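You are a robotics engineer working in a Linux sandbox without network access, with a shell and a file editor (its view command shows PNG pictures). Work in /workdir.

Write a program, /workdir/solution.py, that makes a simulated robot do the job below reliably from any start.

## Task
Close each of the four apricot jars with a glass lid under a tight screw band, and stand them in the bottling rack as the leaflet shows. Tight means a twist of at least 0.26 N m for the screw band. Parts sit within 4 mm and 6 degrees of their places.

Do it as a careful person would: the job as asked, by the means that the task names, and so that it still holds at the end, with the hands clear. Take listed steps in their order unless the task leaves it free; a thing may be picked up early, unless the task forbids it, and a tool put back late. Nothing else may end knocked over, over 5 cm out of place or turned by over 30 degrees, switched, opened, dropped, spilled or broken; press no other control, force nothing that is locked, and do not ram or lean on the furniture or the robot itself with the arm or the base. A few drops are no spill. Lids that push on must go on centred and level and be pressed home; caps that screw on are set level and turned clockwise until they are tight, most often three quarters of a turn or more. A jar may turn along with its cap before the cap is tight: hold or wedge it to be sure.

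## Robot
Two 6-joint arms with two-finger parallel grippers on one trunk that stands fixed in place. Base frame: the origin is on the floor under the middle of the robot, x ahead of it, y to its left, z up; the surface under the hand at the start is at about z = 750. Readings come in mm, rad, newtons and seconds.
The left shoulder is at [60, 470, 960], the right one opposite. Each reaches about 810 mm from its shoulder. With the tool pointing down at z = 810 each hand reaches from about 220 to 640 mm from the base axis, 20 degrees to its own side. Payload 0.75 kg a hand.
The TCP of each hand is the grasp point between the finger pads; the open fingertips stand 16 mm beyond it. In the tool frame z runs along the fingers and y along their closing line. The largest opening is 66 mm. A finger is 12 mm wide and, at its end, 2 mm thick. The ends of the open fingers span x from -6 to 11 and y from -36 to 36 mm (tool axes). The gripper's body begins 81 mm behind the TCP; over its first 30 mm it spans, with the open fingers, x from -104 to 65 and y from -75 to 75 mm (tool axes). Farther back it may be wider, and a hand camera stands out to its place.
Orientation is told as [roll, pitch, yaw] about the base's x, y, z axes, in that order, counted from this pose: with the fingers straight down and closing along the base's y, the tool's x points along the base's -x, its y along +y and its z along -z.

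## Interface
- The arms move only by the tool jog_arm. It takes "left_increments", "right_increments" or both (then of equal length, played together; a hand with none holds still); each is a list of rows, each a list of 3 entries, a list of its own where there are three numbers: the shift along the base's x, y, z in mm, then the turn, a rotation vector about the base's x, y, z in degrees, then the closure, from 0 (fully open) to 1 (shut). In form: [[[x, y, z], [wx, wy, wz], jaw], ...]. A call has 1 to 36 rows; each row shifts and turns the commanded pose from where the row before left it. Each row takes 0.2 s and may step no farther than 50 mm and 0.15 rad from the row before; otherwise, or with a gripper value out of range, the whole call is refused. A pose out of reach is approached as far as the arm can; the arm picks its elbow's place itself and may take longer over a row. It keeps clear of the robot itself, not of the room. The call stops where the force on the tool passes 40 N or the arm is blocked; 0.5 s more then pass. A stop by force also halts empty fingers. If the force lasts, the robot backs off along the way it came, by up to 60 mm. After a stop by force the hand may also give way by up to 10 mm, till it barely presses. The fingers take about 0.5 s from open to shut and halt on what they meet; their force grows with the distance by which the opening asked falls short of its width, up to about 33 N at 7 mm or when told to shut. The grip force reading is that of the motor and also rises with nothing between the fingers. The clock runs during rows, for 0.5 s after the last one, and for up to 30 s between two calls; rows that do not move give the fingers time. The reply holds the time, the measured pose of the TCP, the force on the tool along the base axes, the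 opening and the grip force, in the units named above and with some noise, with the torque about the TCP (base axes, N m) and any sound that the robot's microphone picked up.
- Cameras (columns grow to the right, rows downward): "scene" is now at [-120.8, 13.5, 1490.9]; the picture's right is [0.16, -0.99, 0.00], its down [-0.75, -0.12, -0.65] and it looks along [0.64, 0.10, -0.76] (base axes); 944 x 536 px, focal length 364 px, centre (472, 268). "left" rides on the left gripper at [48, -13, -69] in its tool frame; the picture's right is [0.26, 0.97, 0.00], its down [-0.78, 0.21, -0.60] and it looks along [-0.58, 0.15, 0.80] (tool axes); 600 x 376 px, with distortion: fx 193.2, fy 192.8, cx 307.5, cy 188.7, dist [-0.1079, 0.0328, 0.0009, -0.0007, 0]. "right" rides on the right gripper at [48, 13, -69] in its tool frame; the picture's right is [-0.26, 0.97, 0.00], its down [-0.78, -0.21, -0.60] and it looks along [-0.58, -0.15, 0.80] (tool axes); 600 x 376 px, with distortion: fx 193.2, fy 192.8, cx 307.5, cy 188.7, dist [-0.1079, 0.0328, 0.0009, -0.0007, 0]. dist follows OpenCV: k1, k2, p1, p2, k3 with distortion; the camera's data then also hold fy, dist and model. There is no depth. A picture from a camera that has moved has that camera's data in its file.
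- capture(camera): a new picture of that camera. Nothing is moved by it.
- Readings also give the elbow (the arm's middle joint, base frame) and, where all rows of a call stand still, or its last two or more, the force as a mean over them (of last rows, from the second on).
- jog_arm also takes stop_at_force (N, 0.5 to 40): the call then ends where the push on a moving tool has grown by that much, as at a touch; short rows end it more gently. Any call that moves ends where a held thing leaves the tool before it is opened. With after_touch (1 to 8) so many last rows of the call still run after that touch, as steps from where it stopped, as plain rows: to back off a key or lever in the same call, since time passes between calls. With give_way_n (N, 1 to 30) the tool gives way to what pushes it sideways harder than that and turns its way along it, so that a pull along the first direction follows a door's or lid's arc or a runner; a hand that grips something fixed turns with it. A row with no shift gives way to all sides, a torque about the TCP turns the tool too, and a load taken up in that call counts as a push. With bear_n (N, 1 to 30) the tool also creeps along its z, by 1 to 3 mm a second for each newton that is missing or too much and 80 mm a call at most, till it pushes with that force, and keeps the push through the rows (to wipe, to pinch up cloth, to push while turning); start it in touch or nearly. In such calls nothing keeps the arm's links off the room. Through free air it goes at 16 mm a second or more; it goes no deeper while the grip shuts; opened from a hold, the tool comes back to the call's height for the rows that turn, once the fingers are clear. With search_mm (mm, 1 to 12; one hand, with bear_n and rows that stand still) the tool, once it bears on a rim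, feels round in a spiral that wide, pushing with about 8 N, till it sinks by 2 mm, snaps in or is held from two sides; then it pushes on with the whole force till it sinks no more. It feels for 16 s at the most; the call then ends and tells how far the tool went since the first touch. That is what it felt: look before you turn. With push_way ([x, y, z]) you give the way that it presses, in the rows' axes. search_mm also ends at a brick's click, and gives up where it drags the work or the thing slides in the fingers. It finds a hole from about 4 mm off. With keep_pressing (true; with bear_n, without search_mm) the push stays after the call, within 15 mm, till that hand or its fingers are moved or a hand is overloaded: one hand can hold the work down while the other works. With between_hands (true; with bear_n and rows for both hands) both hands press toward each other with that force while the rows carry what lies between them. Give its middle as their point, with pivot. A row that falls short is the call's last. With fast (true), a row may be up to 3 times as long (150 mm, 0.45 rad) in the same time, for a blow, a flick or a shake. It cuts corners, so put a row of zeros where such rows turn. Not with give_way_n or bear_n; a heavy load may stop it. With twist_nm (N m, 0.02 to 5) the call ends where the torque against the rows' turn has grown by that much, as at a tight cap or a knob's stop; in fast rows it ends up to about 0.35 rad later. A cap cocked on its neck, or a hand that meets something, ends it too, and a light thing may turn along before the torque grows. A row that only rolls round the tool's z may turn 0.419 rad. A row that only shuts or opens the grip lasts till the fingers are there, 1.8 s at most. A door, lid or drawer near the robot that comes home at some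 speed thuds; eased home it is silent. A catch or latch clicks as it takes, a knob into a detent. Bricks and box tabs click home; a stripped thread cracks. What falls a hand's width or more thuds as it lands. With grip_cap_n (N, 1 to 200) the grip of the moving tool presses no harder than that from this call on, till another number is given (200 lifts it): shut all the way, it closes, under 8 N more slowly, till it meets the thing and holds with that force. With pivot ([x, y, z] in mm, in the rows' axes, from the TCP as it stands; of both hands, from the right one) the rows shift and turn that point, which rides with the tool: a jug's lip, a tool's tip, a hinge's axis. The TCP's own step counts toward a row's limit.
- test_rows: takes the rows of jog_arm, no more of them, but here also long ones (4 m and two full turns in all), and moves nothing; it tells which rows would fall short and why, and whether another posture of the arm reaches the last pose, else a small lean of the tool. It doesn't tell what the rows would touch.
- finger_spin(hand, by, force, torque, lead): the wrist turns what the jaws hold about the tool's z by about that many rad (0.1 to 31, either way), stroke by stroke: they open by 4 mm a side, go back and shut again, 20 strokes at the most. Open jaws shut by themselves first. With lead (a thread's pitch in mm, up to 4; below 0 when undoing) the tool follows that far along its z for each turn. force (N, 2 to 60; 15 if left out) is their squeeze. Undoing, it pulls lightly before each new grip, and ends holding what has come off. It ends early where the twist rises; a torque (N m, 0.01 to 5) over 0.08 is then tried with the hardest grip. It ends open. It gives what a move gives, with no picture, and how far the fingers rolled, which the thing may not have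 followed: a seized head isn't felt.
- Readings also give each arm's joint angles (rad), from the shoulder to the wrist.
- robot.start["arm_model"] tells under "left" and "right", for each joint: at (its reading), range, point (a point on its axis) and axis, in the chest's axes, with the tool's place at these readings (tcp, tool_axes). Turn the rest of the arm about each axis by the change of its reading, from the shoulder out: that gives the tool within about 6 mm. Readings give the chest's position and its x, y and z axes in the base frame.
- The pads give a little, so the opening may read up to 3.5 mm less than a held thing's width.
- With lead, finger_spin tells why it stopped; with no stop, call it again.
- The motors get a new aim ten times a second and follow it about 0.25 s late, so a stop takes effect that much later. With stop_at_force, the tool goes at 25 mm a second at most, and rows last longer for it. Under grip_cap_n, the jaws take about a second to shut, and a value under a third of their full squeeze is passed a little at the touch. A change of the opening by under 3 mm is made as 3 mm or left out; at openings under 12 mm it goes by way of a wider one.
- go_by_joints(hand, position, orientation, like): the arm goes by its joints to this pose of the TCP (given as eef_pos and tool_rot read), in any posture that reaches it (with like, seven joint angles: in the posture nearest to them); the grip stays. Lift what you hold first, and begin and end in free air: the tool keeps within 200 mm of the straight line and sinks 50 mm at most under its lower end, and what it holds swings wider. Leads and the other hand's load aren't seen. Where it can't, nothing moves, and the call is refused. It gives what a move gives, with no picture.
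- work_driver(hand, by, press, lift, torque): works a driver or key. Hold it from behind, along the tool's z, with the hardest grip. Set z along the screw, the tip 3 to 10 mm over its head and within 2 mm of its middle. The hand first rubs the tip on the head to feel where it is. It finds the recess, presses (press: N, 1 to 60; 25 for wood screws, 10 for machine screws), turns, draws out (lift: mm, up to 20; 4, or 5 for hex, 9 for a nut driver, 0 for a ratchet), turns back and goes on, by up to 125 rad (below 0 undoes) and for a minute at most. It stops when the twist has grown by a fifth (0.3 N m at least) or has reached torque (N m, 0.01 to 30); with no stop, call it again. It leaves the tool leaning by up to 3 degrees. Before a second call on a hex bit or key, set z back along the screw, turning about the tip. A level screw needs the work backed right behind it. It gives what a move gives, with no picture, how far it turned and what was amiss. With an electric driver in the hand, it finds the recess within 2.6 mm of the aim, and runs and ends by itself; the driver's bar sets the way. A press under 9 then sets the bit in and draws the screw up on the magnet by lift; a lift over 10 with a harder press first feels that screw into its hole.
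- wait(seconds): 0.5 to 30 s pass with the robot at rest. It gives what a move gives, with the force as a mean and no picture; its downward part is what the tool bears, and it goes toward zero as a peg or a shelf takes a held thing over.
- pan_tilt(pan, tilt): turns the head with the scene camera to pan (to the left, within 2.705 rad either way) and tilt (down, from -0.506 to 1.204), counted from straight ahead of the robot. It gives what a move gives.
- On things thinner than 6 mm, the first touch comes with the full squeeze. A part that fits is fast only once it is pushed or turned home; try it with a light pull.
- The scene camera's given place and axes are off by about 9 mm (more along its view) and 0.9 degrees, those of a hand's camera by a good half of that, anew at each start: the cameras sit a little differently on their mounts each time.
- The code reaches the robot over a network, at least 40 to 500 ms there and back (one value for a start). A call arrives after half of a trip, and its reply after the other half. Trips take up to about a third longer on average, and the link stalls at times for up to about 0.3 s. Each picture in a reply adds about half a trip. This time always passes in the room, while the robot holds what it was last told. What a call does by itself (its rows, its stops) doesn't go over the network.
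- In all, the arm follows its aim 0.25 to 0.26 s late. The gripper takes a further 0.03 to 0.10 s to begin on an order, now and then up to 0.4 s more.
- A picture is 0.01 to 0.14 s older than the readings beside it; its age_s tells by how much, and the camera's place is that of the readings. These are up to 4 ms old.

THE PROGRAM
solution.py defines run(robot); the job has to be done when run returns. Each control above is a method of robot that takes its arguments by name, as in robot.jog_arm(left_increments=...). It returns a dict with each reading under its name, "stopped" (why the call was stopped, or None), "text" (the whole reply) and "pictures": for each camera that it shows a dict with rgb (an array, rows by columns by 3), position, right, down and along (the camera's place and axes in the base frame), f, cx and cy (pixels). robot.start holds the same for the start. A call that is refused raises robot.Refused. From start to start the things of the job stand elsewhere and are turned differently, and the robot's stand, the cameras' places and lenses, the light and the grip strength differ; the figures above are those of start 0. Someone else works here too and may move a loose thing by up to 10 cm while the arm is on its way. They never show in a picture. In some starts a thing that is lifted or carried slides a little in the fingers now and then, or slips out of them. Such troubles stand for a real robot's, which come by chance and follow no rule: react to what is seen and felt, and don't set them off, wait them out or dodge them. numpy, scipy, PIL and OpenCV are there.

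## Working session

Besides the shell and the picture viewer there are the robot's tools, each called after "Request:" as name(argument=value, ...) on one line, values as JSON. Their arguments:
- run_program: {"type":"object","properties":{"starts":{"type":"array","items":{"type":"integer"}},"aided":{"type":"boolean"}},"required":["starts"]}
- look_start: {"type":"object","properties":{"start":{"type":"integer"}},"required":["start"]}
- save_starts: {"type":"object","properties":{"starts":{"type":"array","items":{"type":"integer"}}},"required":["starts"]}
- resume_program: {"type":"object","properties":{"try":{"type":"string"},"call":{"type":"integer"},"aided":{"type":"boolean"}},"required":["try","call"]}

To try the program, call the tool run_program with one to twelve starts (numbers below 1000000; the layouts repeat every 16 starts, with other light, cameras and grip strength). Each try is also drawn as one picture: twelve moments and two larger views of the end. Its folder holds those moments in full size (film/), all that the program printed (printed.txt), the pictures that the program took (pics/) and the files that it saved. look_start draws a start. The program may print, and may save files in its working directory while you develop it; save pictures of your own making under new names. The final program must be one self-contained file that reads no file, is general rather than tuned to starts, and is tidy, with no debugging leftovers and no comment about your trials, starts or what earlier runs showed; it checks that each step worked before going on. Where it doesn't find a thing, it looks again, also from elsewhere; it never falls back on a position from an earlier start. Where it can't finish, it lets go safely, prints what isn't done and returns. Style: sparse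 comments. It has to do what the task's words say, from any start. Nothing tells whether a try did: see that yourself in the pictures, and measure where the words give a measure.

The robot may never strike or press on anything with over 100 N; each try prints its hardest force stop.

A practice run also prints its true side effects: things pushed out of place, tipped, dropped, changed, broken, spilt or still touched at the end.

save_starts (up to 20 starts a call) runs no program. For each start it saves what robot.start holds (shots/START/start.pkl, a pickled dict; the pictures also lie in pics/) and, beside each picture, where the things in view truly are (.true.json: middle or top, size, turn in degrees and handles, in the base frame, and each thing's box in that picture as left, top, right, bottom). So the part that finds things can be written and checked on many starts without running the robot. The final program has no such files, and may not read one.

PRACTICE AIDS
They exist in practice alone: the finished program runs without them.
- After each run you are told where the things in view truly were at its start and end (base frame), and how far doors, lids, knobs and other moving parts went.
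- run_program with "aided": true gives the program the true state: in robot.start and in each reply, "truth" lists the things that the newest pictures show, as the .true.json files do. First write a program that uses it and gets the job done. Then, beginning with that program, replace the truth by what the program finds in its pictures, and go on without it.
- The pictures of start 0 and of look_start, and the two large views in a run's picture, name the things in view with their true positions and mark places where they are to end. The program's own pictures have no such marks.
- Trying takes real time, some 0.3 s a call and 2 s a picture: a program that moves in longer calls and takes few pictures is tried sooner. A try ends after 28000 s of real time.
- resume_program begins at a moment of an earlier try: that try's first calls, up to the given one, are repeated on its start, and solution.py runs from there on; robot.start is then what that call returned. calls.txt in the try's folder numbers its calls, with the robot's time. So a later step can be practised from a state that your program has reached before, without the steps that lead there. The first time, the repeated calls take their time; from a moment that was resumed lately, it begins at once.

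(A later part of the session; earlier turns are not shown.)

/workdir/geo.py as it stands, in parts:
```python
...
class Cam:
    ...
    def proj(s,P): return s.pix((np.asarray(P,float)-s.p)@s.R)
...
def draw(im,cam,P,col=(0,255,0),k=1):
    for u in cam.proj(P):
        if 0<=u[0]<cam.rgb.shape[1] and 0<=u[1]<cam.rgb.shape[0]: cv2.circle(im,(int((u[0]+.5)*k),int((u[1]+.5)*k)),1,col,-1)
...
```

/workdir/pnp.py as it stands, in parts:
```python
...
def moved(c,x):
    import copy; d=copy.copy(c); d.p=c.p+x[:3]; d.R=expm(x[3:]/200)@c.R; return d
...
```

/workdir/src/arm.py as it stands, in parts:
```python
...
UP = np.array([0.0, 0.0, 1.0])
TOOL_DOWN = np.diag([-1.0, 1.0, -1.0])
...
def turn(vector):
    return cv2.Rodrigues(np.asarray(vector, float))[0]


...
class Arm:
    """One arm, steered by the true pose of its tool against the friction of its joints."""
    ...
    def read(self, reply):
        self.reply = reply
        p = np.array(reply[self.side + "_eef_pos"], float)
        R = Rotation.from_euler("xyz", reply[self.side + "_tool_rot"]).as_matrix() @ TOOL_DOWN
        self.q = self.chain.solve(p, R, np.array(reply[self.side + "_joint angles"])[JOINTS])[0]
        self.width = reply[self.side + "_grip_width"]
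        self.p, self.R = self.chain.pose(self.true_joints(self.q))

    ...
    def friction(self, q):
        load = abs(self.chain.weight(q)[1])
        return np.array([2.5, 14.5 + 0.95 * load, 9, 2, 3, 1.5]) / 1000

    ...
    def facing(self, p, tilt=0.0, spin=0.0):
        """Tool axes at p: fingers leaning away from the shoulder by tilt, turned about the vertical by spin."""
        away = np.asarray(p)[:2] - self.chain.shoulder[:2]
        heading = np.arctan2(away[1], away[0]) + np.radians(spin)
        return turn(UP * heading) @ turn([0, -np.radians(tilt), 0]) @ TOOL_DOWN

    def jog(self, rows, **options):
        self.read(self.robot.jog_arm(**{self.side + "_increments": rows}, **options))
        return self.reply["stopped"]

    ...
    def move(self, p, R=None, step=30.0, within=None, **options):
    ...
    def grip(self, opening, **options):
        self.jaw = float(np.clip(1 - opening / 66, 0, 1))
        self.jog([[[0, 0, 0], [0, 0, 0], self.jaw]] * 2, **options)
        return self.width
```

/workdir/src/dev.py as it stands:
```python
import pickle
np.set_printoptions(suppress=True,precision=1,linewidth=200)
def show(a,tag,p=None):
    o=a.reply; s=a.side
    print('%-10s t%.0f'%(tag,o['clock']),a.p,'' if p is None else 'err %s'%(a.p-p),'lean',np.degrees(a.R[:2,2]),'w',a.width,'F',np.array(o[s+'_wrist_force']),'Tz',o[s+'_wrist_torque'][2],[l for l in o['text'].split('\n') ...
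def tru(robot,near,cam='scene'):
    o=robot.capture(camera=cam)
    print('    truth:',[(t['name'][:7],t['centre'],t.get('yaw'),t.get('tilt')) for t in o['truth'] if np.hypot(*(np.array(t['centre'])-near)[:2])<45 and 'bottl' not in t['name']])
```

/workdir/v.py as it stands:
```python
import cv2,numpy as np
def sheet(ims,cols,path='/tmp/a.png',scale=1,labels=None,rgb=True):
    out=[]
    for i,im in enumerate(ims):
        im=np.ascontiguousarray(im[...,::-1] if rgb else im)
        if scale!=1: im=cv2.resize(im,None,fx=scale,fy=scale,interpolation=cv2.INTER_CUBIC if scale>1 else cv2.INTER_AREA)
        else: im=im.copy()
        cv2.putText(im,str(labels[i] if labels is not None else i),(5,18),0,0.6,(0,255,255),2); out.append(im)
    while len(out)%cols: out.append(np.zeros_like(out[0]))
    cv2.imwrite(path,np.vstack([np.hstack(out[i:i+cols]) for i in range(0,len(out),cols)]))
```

View /tmp/a.png

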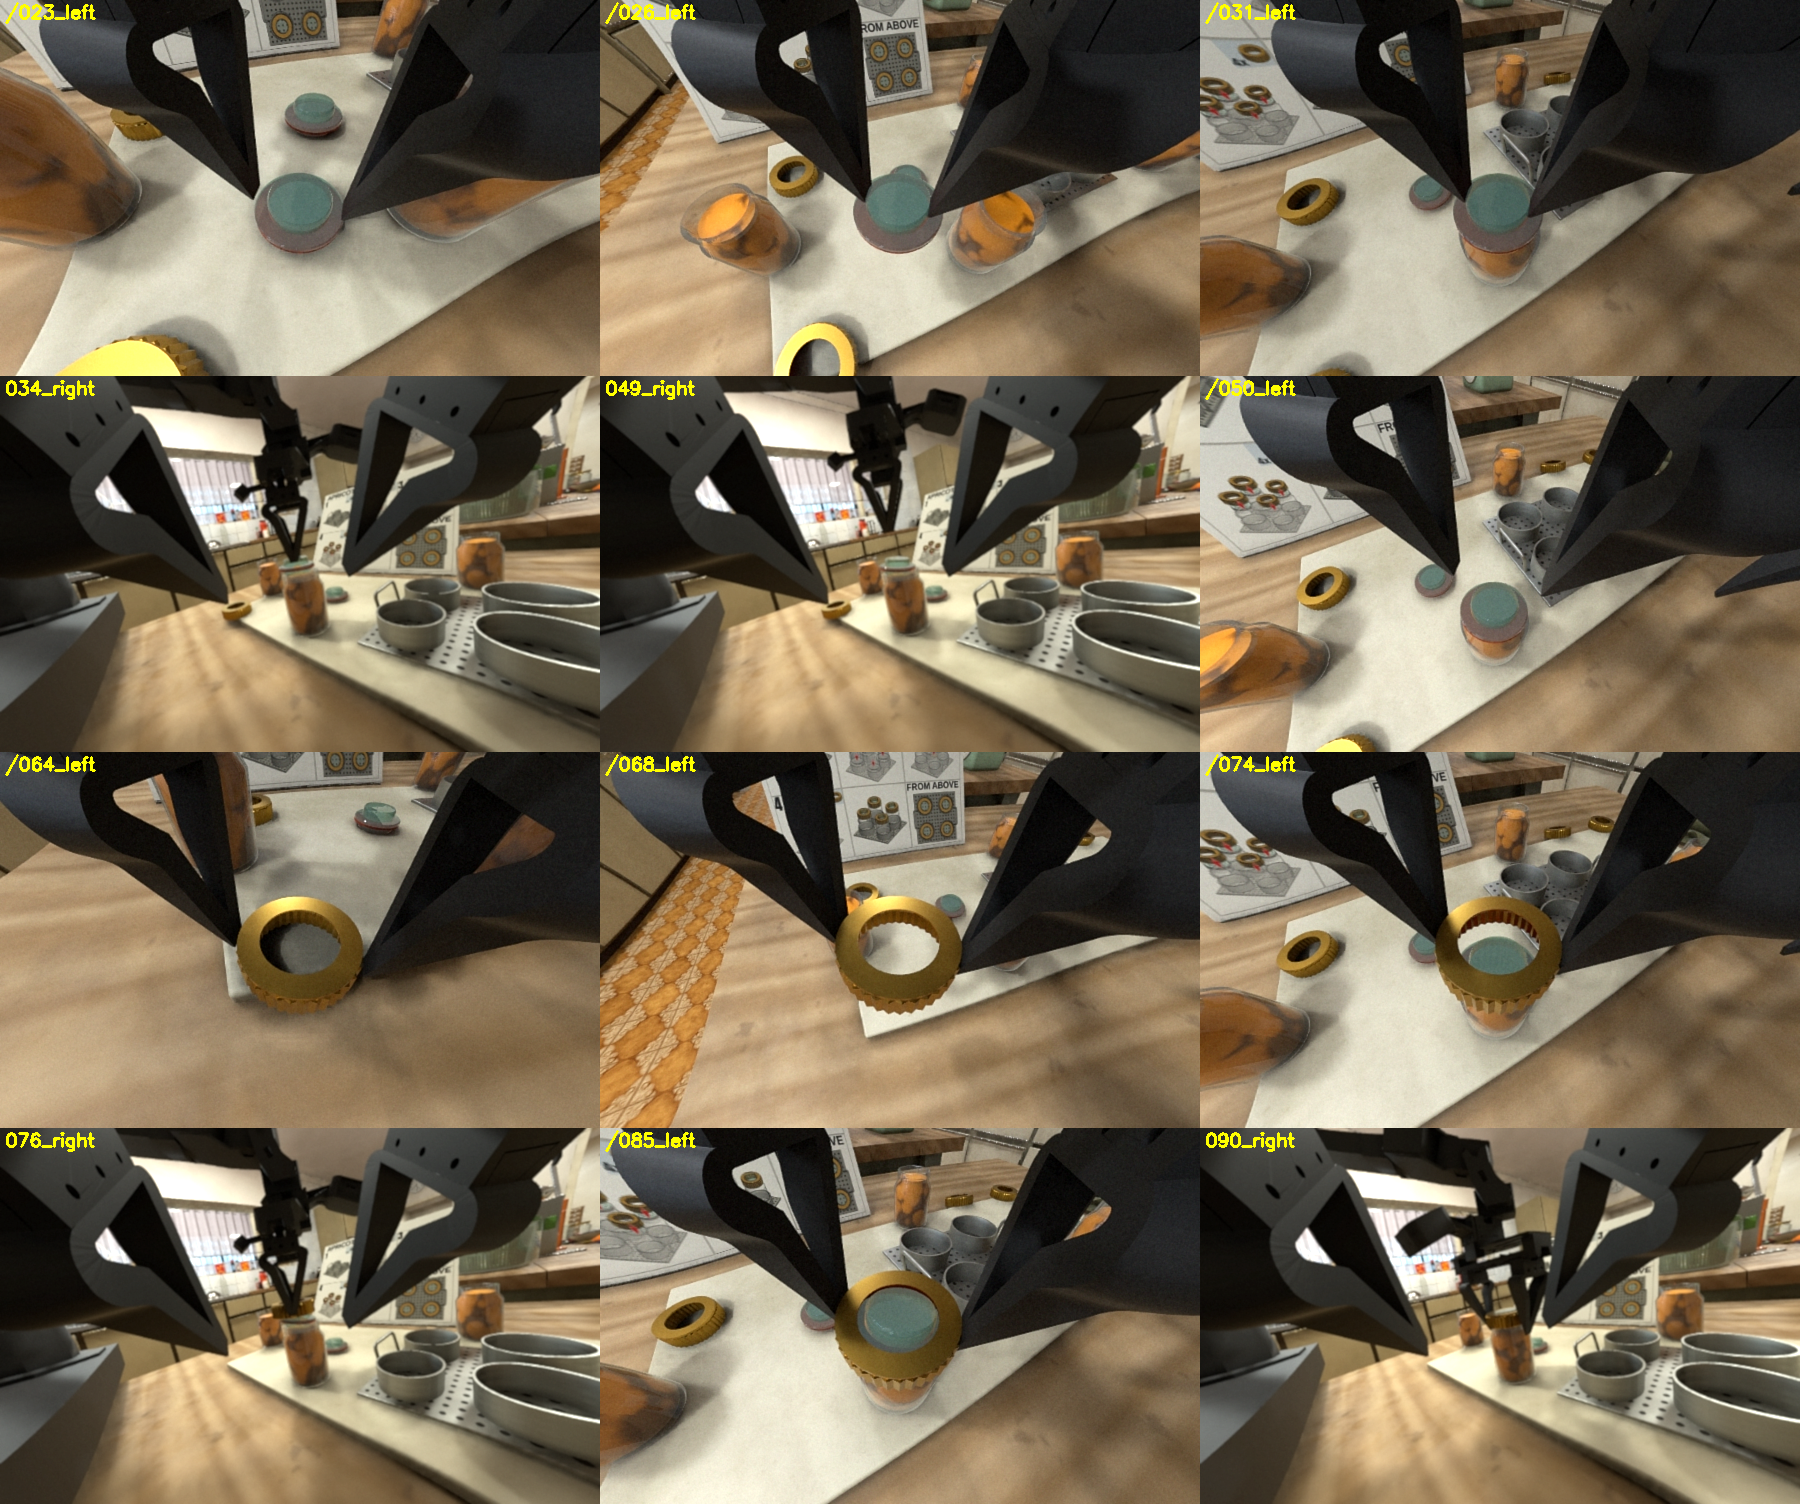

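```bash
cd /workdir; cat >> src/dev.py <<'E'
def near(reply,name,p):
    l=[t for t in reply['truth'] if name in t['name'].split()[-1]]
    return min(l,key=lambda t:np.hypot(*(np.array(t['centre'])-p)[:2]))
def st(a,p,names=('jar','lid','band')):
    out=''
    for n in names:
        t=near(a.reply,n,p); out+=' %s(%d,%d,%d y%d t%d)'%(n,*t['centre'],t['yaw'],t['tilt'])
    return out
def cal0(robot):
    a=Arm(robot,'left'); b=Arm(robot,'right')
    a.zero=np.array([-2.2,-4.8,7.6,6.8,1.1,-6.1])/200; a.sag=np.array([0,.5,-2,-28,3.8,0])/200; a.read(robot.start)
    b.zero=np.array([-2.2,-8.2,10.3,7.5,.6,0])/200; b.sag=np.array([0,.6,-2.6,1.7,4.3,0])/200; b.read(robot.start)
    return a,b
def brief(a,tag,p,names=('jar','lid','band')):
    o=a.reply; print('%-8s t%.0f'%(tag,o['clock']),a.p,'w%.1f'%a.width,'Fz%.0f'%o[a.side+'_wrist_force'][2],'Tz%.2f'%o[a.side+'_wrist_torque'][2],st(a,p,names),(o['stopped'] or '')[:60])
E
cat > p5.py <<'E'
def run(robot):
    a,b=cal0(robot)
    J=np.array([420,106,846.]); Ld=np.array([441,184,782.]); B=np.array([381,272,780.])
    p=np.array([310,-20,900.]); b.move(p+[0,-100,80]); b.move(p,b.facing(p,45))
    go=lambda p,within=1,spin=0:a.move(p,a.facing(p,0,spin),within=within)
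    a.move([300,400,980],a.facing([300,400,980])); robot.capture(camera='scene')
    go(Ld+[0,0,120],None); a.grip(45)
    for h in (40,20,10): go(Ld+[0,0,h])
    a.grip(0); go(Ld+[0,0,110],None)
    for off in (1.5,-2.5,3.5,0):
        go(J+[0,0,45]); d=np.array(near(a.reply,'lid',J)['centre'])-a.p
        T=np.array(near(a.reply,'jar',J)['centre'])+[off*.7,-off*.7,46]-d
        for h in (12,7): go(T+[0,0,h],0.7)
        brief(a,'off%.1f'%off,J,('jar','lid'))
        for h in (3,0): go(T+[0,0,h],None); brief(a,' dn',J,('lid',))
        a.grip(45); brief(a,' open',J,('jar','lid'))
        if off: a.grip(0)
    go(J+[0,0,80],None); robot.capture(camera='left'); robot.capture(camera='right')
    a.grip(66); go(B+[0,0,140],None); robot.capture(camera='scene')
    for h in (40,15,2): go(B+[0,0,h])
    brief(a,'at band',B,('band',)); a.grip(0); brief(a,'grip',B,('band',)); go(B+[0,0,140],None); brief(a,'lift',B,('band',))
    go(J+[0,0,60],1,spin=130); brief(a,'over',J)
    d=np.array(near(a.reply,'band',J)['centre'])-a.p; dl=a.R.T@d; print('in hand',dl)
    T=np.array(near(a.reply,'jar',J)['centre'])+[0,0,46]; R=a.R
    for h in (18,12,8,4,1,-2): a.move(T+[0,0,h]-d,R,within=.7 if h>6 else None); brief(a,'dn%d'%h,J)
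    for k in range(1,15):
        Rk=turn(-UP*np.radians(20*k))@R; a.move(T+[0,0,-2-k*.15]-Rk@dl,Rk); brief(a,'turn%d'%(20*k),J)
    robot.capture(camera='right')
    a.move(a.p+[0,0,20]); brief(a,'pull',J); robot.capture(camera='right')
E
cat src/arm.py src/dev.py p5.py > solution.py
```

```text
(no output)
```

Request:
run_program(starts=[0], aided=true)

```text
start 0: the program ran to its end; ended at 145 s after 113 calls; force stops 0; side effects: ww bottling band3 is still touched; picture: runs/009_start0/film.png
truly, at the start (base frame, mm): apricot preserve jar middle [492.0, 302.0, 804.0], turned -167.0 degrees; glass jar lid middle [521.0, 137.0, 772.0], turned 156.0 degrees; apricot preserve jar middle [652.0, -60.0, 804.0], turned 72.0 degrees; glass jar lid middle [398.0, -313.0, 772.0], turned -3.0 degrees; apricot preserve jar middle [420.0, 106.0, 804.0], turned -159.0 degrees; glass jar lid middle [441.0, 184.0, 772.0], turned -3.0 degrees; apricot preserve jar middle [434.0, -220.0, 804.0], turned 111.0 degrees; glass jar lid middle [501.0, -313.0, 772.0], turned 86.0 degrees; screw band middle [580.0, 270.0, 771.0], turned -90.0 degrees; screw band middle [682.0, -206.0, 768.0], turned 56.0 degrees; screw band middle [381.0, 272.0, 771.0], turned -125.0 degrees; screw band middle [664.0, -331.0, 771.0], turned -120.0 degrees; bottling rack middle [505.0, -60.0, 784.0], turned -90.0 degrees; bottling board middle [520.0, -60.0, 756.0], turned -90.0 degrees; khaki shorts middle [541.0, -574.0, 783.0], its own corners (two of the hem, then the upper outer ends) [[551.0, -528.0, 751.0], [422.0, -537.0, 751.0], [423.0, -641.0, 756.0], [571.0, -667.0, 752.0]], the middle of its top edge [465.0, -594.0, 751.0], 18% lying open
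truly, at the end (base frame, mm): apricot preserve jar middle [492.0, 302.0, 804.0], turned -167.0 degrees; glass jar lid middle [521.0, 137.0, 772.0], turned 156.0 degrees; apricot preserve jar middle [652.0, -60.0, 804.0], turned 72.0 degrees; apricot preserve jar middle [416.0, 109.0, 827.0], turned 112.0 degrees; glass jar lid middle [419.0, 109.0, 873.0], turned -101.0 degrees; screw band middle [580.0, 270.0, 771.0], turned -90.0 degrees; screw band middle [682.0, -206.0, 768.0], turned 56.0 degrees; screw band middle [419.0, 109.0, 871.0], turned 61.0 degrees; screw band middle [664.0, -331.0, 771.0], turned -120.0 degrees; bottling rack middle [505.0, -60.0, 784.0], turned -90.0 degrees; bottling board middle [520.0, -60.0, 756.0], turned -90.0 degrees; apricot batch leaflet middle [825.0, 192.0, 883.0], turned -89.0 degrees
t0) band(420,106,863 y-9 t1) 
dn8      t116 [420.1 108.1 865.9] w55.7 Fz3 Tz0.00  jar(420,106,804 y-159 t0) lid(420,107,850 y-12 t0) band(420,106,858 y-9 t1) 
dn4      t117 [420.1 109.9 859.4] w55.7 Fz-1 Tz0.02  jar(420,107,804 y-159 t0) lid(420,108,850 y-12 t0) band(420,107,852 y-10 t1) 
dn1      t118 [419.9 109.3 857.9] w55.7 Fz3 Tz-0.03  jar(420,107,804 y-159 t1) lid(420,107,850 y-12 t1) band(420,107,850 y-9 t1) 
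dn-2     t119 [420.  109.1 857.9] w55.7 Fz6 Tz-0.02  jar(420,107,804 y-159 t1) lid(420,107,850 y-12 t1) band(420,106,850 y-9 t1) 
turn20   t121 [425.7 108.5 857.7] w55.7 Fz4 Tz0.02  jar(425,106,804 y-173 t0) lid(425,106,850 y-26 t0) band(425,106,850 y-29 t0) 
turn40   t122 [426.7 108.2 857.4] w55.7 Fz8 Tz0.07  jar(425,106,804 y-174 t0) lid(425,107,850 y-27 t0) band(425,106,850 y-50 t0) 
turn60   t124 [425.7 107.3 857.2] w55.7 Fz12 Tz0.06  jar(424,106,804 y-174 t1) lid(423,107,850 y-27 t1) band(423,106,850 y-70 t1) 
turn80   t126 [422.2 106.4 856.9] w55.7 Fz14 Tz0.13  jar(422,106,805 y-174 t3) lid(419,107,851 y-27 t3) band(419,107,851 y-91 t4) 
turn100  t128 [421.3 102.2 856.8] w55.7 Fz6 Tz0.04  jar(420,102,805 y174 t3) lid(418,104,851 y-39 t3) band(418,103,850 y-111 t3) 
turn120  t130 [420.  102.6 856.9] w55.7 Fz7 Tz0.05  jar(420,103,805 y173 t3) lid(418,105,851 y-40 t3) band(418,105,850 y-131 t3) 
turn140  t131 [420.8 101.7 855.9] w55.4 Fz7 Tz0.07  jar(420,103,805 y172 t2) lid(419,105,851 y-41 t2) band(419,104,850 y-151 t2) 
turn160  t133 [421.  101.6 855.6] w55.4 Fz11 Tz0.12  jar(421,103,805 y172 t2) lid(420,105,851 y-41 t2) band(420,105,849 y-171 t2) 
turn180  t135 [419.7 105.2 851. ] w54.0 Fz14 Tz0.03  jar(420,104,805 y171 t3) lid(420,106,851 y-42 t3) band(420,105,849 y162 t3) 
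turn200  t137 [418.5 107.1 850.8] w54.0 Fz9 Tz0.02  jar(418,105,805 y165 t3) lid(419,108,851 y-48 t3) band(418,107,849 y141 t3) 
turn220  t138 [416.5 109.1 850.6] w54.0 Fz6 Tz0.01  jar(415,108,805 y151 t3) lid(417,110,851 y-62 t3) band(416,109,849 y122 t3) 
turn240  t140 [417.7 108.8 850.7] w54.0 Fz2 Tz0.04  jar(415,108,805 y149 t3) lid(418,110,851 y-64 t3) band(417,109,849 y101 t3) 
turn260  t142 [418.9 106.8 850.9] w54.0 Fz-6 Tz0.02  jar(417,106,806 y132 t3) lid(420,108,852 y-81 t3) band(419,107,849 y81 t3) 
turn280  t144 [418.5 107.3 853.5] w54.0 Fz-7 Tz0.00  jar(416,108,808 y112 t4) lid(419,108,854 y-101 t4) band(418,108,852 y61 t4) 
pull     t145 [418.7 108.3 871. ] w54.0 Fz-8 Tz-0.01  jar(416,110,826 y112 t4) lid(419,109,872 y-101 t4) band(419,109,869 y61 t4)
```

```bash
cd /workdir; head -24 runs/009*/printed.txt | sed 's/  */ /g'
```

```text
off1.5 t37 [423.8 103.3 874.1] w31.9 Fz-0 Tz-0.01 jar(420,106,804 y-159 t0) lid(423,105,856 y-12 t0) 
 dn t38 [424.3 103. 873.5] w31.9 Fz0 Tz-0.01 lid(424,104,856 y-12 t1) 
 dn t39 [423.5 103.3 871.9] w31.9 Fz14 Tz0.01 lid(423,104,854 y-11 t6) 
 open t41 [422.6 104.2 870.7] w44.8 Fz0 Tz-0.01 jar(420,106,804 y-159 t0) lid(419,106,850 y-12 t0) 
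off-2.5 t53 [420.4 105.7 876.6] w31.9 Fz-2 Tz-0.03 jar(420,106,804 y-159 t0) lid(418,108,856 y-12 t1) 
 dn t54 [419.8 105.8 871.4] w31.9 Fz6 Tz-0.01 lid(418,108,851 y-12 t2) 
 dn t55 [419.3 106.8 871.6] w31.9 Fz-0 Tz-0.03 lid(417,109,851 y-12 t2) 
 open t57 [418.8 107.2 871.6] w44.8 Fz-1 Tz0.00 jar(420,106,804 y-159 t0) lid(419,107,850 y-12 t0) 
off3.5 t65 [421.7 104.7 877.9] w31.9 Fz2 Tz-0.02 jar(420,106,804 y-159 t0) lid(423,104,856 y-12 t0) 
 dn t66 [422.2 104.5 875.1] w31.9 Fz4 Tz0.01 lid(423,104,854 y-11 t0) 
 dn t67 [423.1 103.8 872.8] w31.9 Fz2 Tz0.01 lid(424,104,851 y-11 t2) 
 open t69 [423.3 104.7 873. ] w44.8 Fz0 Tz-0.01 jar(420,106,804 y-159 t0) lid(420,106,850 y-12 t0) 
off0.0 t82 [422.2 103.4 881.4] w31.9 Fz-3 Tz0.02 jar(420,106,804 y-159 t0) lid(420,106,858 y-12 t1) 
 dn t83 [422. 105. 877.7] w31.9 Fz1 Tz0.03 lid(420,107,855 y-12 t1) 
 dn t84 [421.5 103.7 873.2] w31.9 Fz5 Tz0.02 lid(419,106,850 y-12 t1) 
 open t87 [422.1 104.2 873.4] w44.8 Fz-0 Tz0.05 jar(420,106,804 y-159 t0) lid(420,107,850 y-12 t0) 
at band t99 [381.4 272.1 779.7] w65.8 Fz2 Tz-0.04 band(381,272,771 y-125 t0) 
grip t101 [380.8 272.5 778.6] w55.7 Fz5 Tz-0.01 band(381,273,771 y-125 t1) 
lift t103 [379.7 273. 920.1] w55.7 Fz-4 Tz0.01 band(377,275,910 y-125 t1) 
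over t108 [420. 106.5 908.1] w55.7 Fz-2 Tz-0.05 jar(420,106,804 y-159 t0) lid(420,107,850 y-12 t0) band(420,104,900 y-9 t1) 
in hand [ 2.6 -0.2 8.1]
dn18 t109 [419.7 108.9 874.9] w55.7 Fz3 Tz0.02 jar(420,106,804 y-159 t0) lid(420,107,850 y-12 t0) band(419,106,867 y-9 t1) 
dn12 t115 [420.4 108.1 871.4] w55.7 Fz-0 Tz-0.01 jar(420,106,804 y-159 t0) lid(420,107,850 y-12 t0) band(420,106,863 y-9 t1) 
dn8 t116 [420.1 108.1 865.9] w55.7 Fz3 Tz0.00 jar(420,106,804 y-159 t0) lid(420,107,850 y-12 t0) band(420,106,858 y-9 t1) 
```

```bash
cd /workdir; grep -n " 11[6-9]\.\| 12[0-4]\." runs/009*/calls.txt; ls -l --time-style=full-iso runs/007*/solution.py runs/007*/printed.txt runs/007*/pics/000_left.png runs/009*/printed.txt runs/009*/pics/000_left.png| cut -c30-
cat > p6.py <<'E'
def run(robot):
    print(list(robot.start.keys())[-4:])
    if 'arm_model' not in robot.start: robot.start['arm_model']=pickle.load(open('/workdir/shots/0/start.pkl','rb'))['arm_model']
    a,b=cal0(robot); J=np.array([420,106,846.]); a.jaw=1; a.slack=a.friction(a.q)*[0,1,0,0,0,0]
    brief(a,'start',J)
    a.grip(66); brief(a,'open',J)
    c=np.array(near(a.reply,'band',J)['centre'])
    a.move(c+[0.8,-0.5,2],a.facing(c,0,130),within=0.7); brief(a,'centre',J)
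    a.grip(0); brief(a,'grip',J)
    def roll(deg,n=1,**k):
        z=Rotation.from_euler('xyz',a.reply['left_tool_rot']).as_matrix()@TOOL_DOWN[:,2]
        a.jog([[[0,0,0],(z*deg).tolist(),1]]*n+[[[0,0,0],[0,0,0],1]]*0,**k)
    for dz in (6,6,5): a.jog([[[0,0,-dz],[0,0,0],1]]); brief(a,'press',J)
    for k in range(1,15):
        roll(10,2); brief(a,'turn%d'%(20*k),J)
        if abs(a.reply['left_wrist_torque'][2])>0.55: break
    a.grip(66); brief(a,'open',J)
E
cat src/arm.py src/dev.py p6.py > solution.py
```

```text
93:93 116.0 s jog_arm
94:94 117.0 s jog_arm
95:95 118.0 s jog_arm
96:96 118.9 s jog_arm
97:97 120.7 s jog_arm
98:98 122.5 s jog_arm
99:99 124.2 s jog_arm
91 1970-01-01 00:00:00.000000000 +0000 runs/007_start0/pics/000_left.png
85 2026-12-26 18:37:55.734185281 +0000 runs/007_start0/printed.txt
42 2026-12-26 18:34:06.960202309 +0000 runs/007_start0/solution.py
29 1970-01-01 00:00:00.000000000 +0000 runs/007_start9/pics/000_left.png
91 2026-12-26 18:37:39.585692020 +0000 runs/007_start9/printed.txt
42 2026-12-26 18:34:05.753683001 +0000 runs/007_start9/solution.py
91 1970-01-01 00:00:00.000000000 +0000 runs/009_start0/pics/000_left.png
83 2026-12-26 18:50:54.717725558 +0000 runs/009_start0/printed.txt
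```

Request:
resume_program(try="009_start0", call=96, aided=true)

```text
start 0: the program ran to its end; ended at 150 s after 26 calls; force stops 0; side effects: none; picture: runs/010_start0/film.png
truly, at the start (base frame, mm): apricot preserve jar middle [492.0, 302.0, 804.0], turned -167.0 degrees; glass jar lid middle [521.0, 137.0, 772.0], turned 156.0 degrees; apricot preserve jar middle [652.0, -60.0, 804.0], turned 72.0 degrees; glass jar lid middle [398.0, -313.0, 772.0], turned -3.0 degrees; apricot preserve jar middle [420.0, 106.0, 804.0], turned -159.0 degrees; glass jar lid middle [441.0, 184.0, 772.0], turned -3.0 degrees; apricot preserve jar middle [434.0, -220.0, 804.0], turned 111.0 degrees; glass jar lid middle [501.0, -313.0, 772.0], turned 86.0 degrees; screw band middle [580.0, 270.0, 771.0], turned -90.0 degrees; screw band middle [682.0, -206.0, 768.0], turned 56.0 degrees; screw band middle [381.0, 272.0, 771.0], turned -125.0 degrees; screw band middle [664.0, -331.0, 771.0], turned -120.0 degrees; bottling rack middle [505.0, -60.0, 784.0], turned -90.0 degrees; bottling board middle [520.0, -60.0, 756.0], turned -90.0 degrees; khaki shorts middle [541.0, -574.0, 783.0], its own corners (two of the hem, then the upper outer ends) [[551.0, -528.0, 751.0], [422.0, -537.0, 751.0], [423.0, -641.0, 756.0], [571.0, -667.0, 752.0]], the middle of its top edge [465.0, -594.0, 751.0], 18% lying open
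truly, at the end (base frame, mm): apricot preserve jar middle [492.0, 302.0, 804.0], turned -167.0 degrees; glass jar lid middle [521.0, 137.0, 772.0], turned 156.0 degrees; apricot preserve jar middle [652.0, -60.0, 804.0], turned 72.0 degrees; glass jar lid middle [398.0, -313.0, 772.0], turned -3.0 degrees; apricot preserve jar middle [394.0, 111.0, 804.0], turned -41.0 degrees; glass jar lid middle [394.0, 111.0, 850.0], turned 103.0 degrees; apricot preserve jar middle [434.0, -220.0, 804.0], turned 111.0 degrees; glass jar lid middle [501.0, -313.0, 772.0], turned 86.0 degrees; screw band middle [580.0, 270.0, 771.0], turned -90.0 degrees; screw band middle [682.0, -206.0, 768.0], turned 56.0 degrees; screw band middle [394.0, 111.0, 849.0], turned 63.0 degrees; screw band middle [664.0, -331.0, 771.0], turned -120.0 degrees; bottling rack middle [505.0, -60.0, 784.0], turned -90.0 degrees; bottling board middle [520.0, -60.0, 756.0], turned -90.0 degrees; apricot batch leaflet middle [825.0, 192.0, 883.0], turned -89.0 degrees
0 y-12 t0) band(419,107,850 y-9 t0) 
grip     t128 [419.8 107.6 852.4] w55.7 Fz2 Tz0.01  jar(420,107,804 y-159 t0) lid(421,107,850 y-13 t0) band(420,107,850 y-9 t0) 
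press    t129 [420.  106.6 852.1] w55.7 Fz12 Tz-0.05  jar(420,107,804 y-160 t1) lid(421,106,850 y-13 t1) band(420,106,850 y-10 t1) 
press    t130 [422.5 104.7 851.5] w54.9 Fz11 Tz0.05  jar(422,107,805 y-162 t2) lid(423,106,851 y-15 t2) band(423,106,851 y-13 t2) 
press    t131 [423.5 104.  851.3] w54.6 Fz14 Tz0.05  jar(422,107,805 y-162 t2) lid(424,106,851 y-16 t2) band(424,106,851 y-14 t2) 
turn20   t132 [424.8 103.9 850.4] w54.3 Fz13 Tz0.10  jar(425,107,805 y-171 t2) lid(426,106,851 y-24 t2) band(425,106,851 y-35 t2) 
turn40   t133 [427.2 106.2 848.1] w53.8 Fz11 Tz0.17  jar(428,108,804 y178 t0) lid(429,108,850 y-35 t0) band(428,108,850 y-55 t0) 
turn60   t135 [424.  104.  846.9] w53.5 Fz12 Tz0.14  jar(427,106,804 y172 t0) lid(428,106,850 y-41 t0) band(427,106,850 y-79 t0) 
turn80   t136 [424.2 104.2 846.2] w52.6 Fz11 Tz0.35  jar(428,105,804 y162 t0) lid(429,104,850 y-51 t0) band(428,105,849 y-98 t0) 
turn100  t137 [424.7 102.8 846. ] w52.6 Fz11 Tz0.23  jar(429,102,804 y144 t0) lid(429,101,850 y-69 t0) band(429,102,849 y-118 t0) 
turn120  t138 [423.5  99.  846.1] w52.6 Fz9 Tz0.22  jar(428,97,804 y125 t0) lid(427,96,850 y-89 t0) band(427,97,850 y-138 t0) 
turn140  t139 [419.9  94.6 846.1] w52.6 Fz14 Tz0.21  jar(423,91,804 y105 t1) lid(422,90,850 y-108 t1) band(422,91,850 y-158 t1) 
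turn160  t140 [416.5  90.5 846.2] w52.6 Fz15 Tz0.19  jar(419,85,805 y85 t2) lid(417,86,851 y-128 t2) band(418,86,850 y-178 t2) 
turn180  t142 [411.8  89.  846.3] w52.6 Fz16 Tz0.24  jar(413,82,805 y66 t3) lid(411,84,851 y-147 t3) band(412,85,851 y162 t3) 
turn200  t143 [409.4  90.5 846.6] w52.9 Fz18 Tz0.31  jar(407,83,806 y47 t4) lid(407,86,852 y-166 t4) band(407,87,851 y143 t4) 
turn220  t144 [409.2  93.  846.3] w53.2 Fz21 Tz0.27  jar(404,86,806 y28 t5) lid(405,89,852 y174 t5) band(406,89,851 y124 t5) 
turn240  t145 [425.4 107.8 846.1] w52.4 Fz17 Tz-0.02  jar(409,100,810 y-2 t20) lid(423,107,853 y145 t19) band(422,107,853 y104 t20) 
turn260  t146 [426.7 105.9 846.3] w52.1 Fz8 Tz-0.01  jar(408,104,810 y-22 t20) lid(424,106,853 y125 t20) band(424,105,853 y84 t20) 
turn280  t148 [424.7 103.  845.5] w51.8 Fz7 Tz0.02  jar(408,107,810 y-42 t18) lid(422,104,853 y105 t18) band(421,104,853 y64 t18) 
open     t150 [425.  103.3 845.5] w65.8 Fz1 Tz0.00  jar(394,111,804 y-41 t0) lid(394,111,850 y103 t0) band(394,111,849 y63 t0)
```

```bash
cd /workdir; ls runs | tail -2
```

```text
009_start0
010_start0
```

```bash
cd /workdir; python3 -c "
import pickle;from v import *;from geo import *
D=pickle.load(open('runs/005_start0/cal2.pkl','rb'))
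c=Cam(D['scene']); im=c.rgb.copy()
for z,col in ((750,(0,255,0)),(833,(255,0,0))):
  for x in (150,200,250,300):
    P=np.array([[x,y,z] for y in range(-300,301,25)]); draw(im,c,P,col); cv2.putText(im,str(x),tuple(map(int,c.proj(P[0 if z==750 else -1]))),0,0.35,col)
from pnp import moved
ims=[im]
d=D['data'];out=[]
for i in (3,4,6,9,30,33):
    c=moved(Cam(d[i]['pic']),d[i]['fit'][0]); im2=(255*(c.rgb/255)**0.6).astype(np.uint8)
    for x in (150,200,250): draw(im2,c,np.array([[x,y,833] for y in range(-500,501,10)]),(255,0,0) if x!=200 else (255,255,0))
    out.append(im2[::-1,::-1])
sheet(out,3,'/tmp/b.png',scale=0.8)
sheet(ims,1)
"
```

```text
(no output)
```

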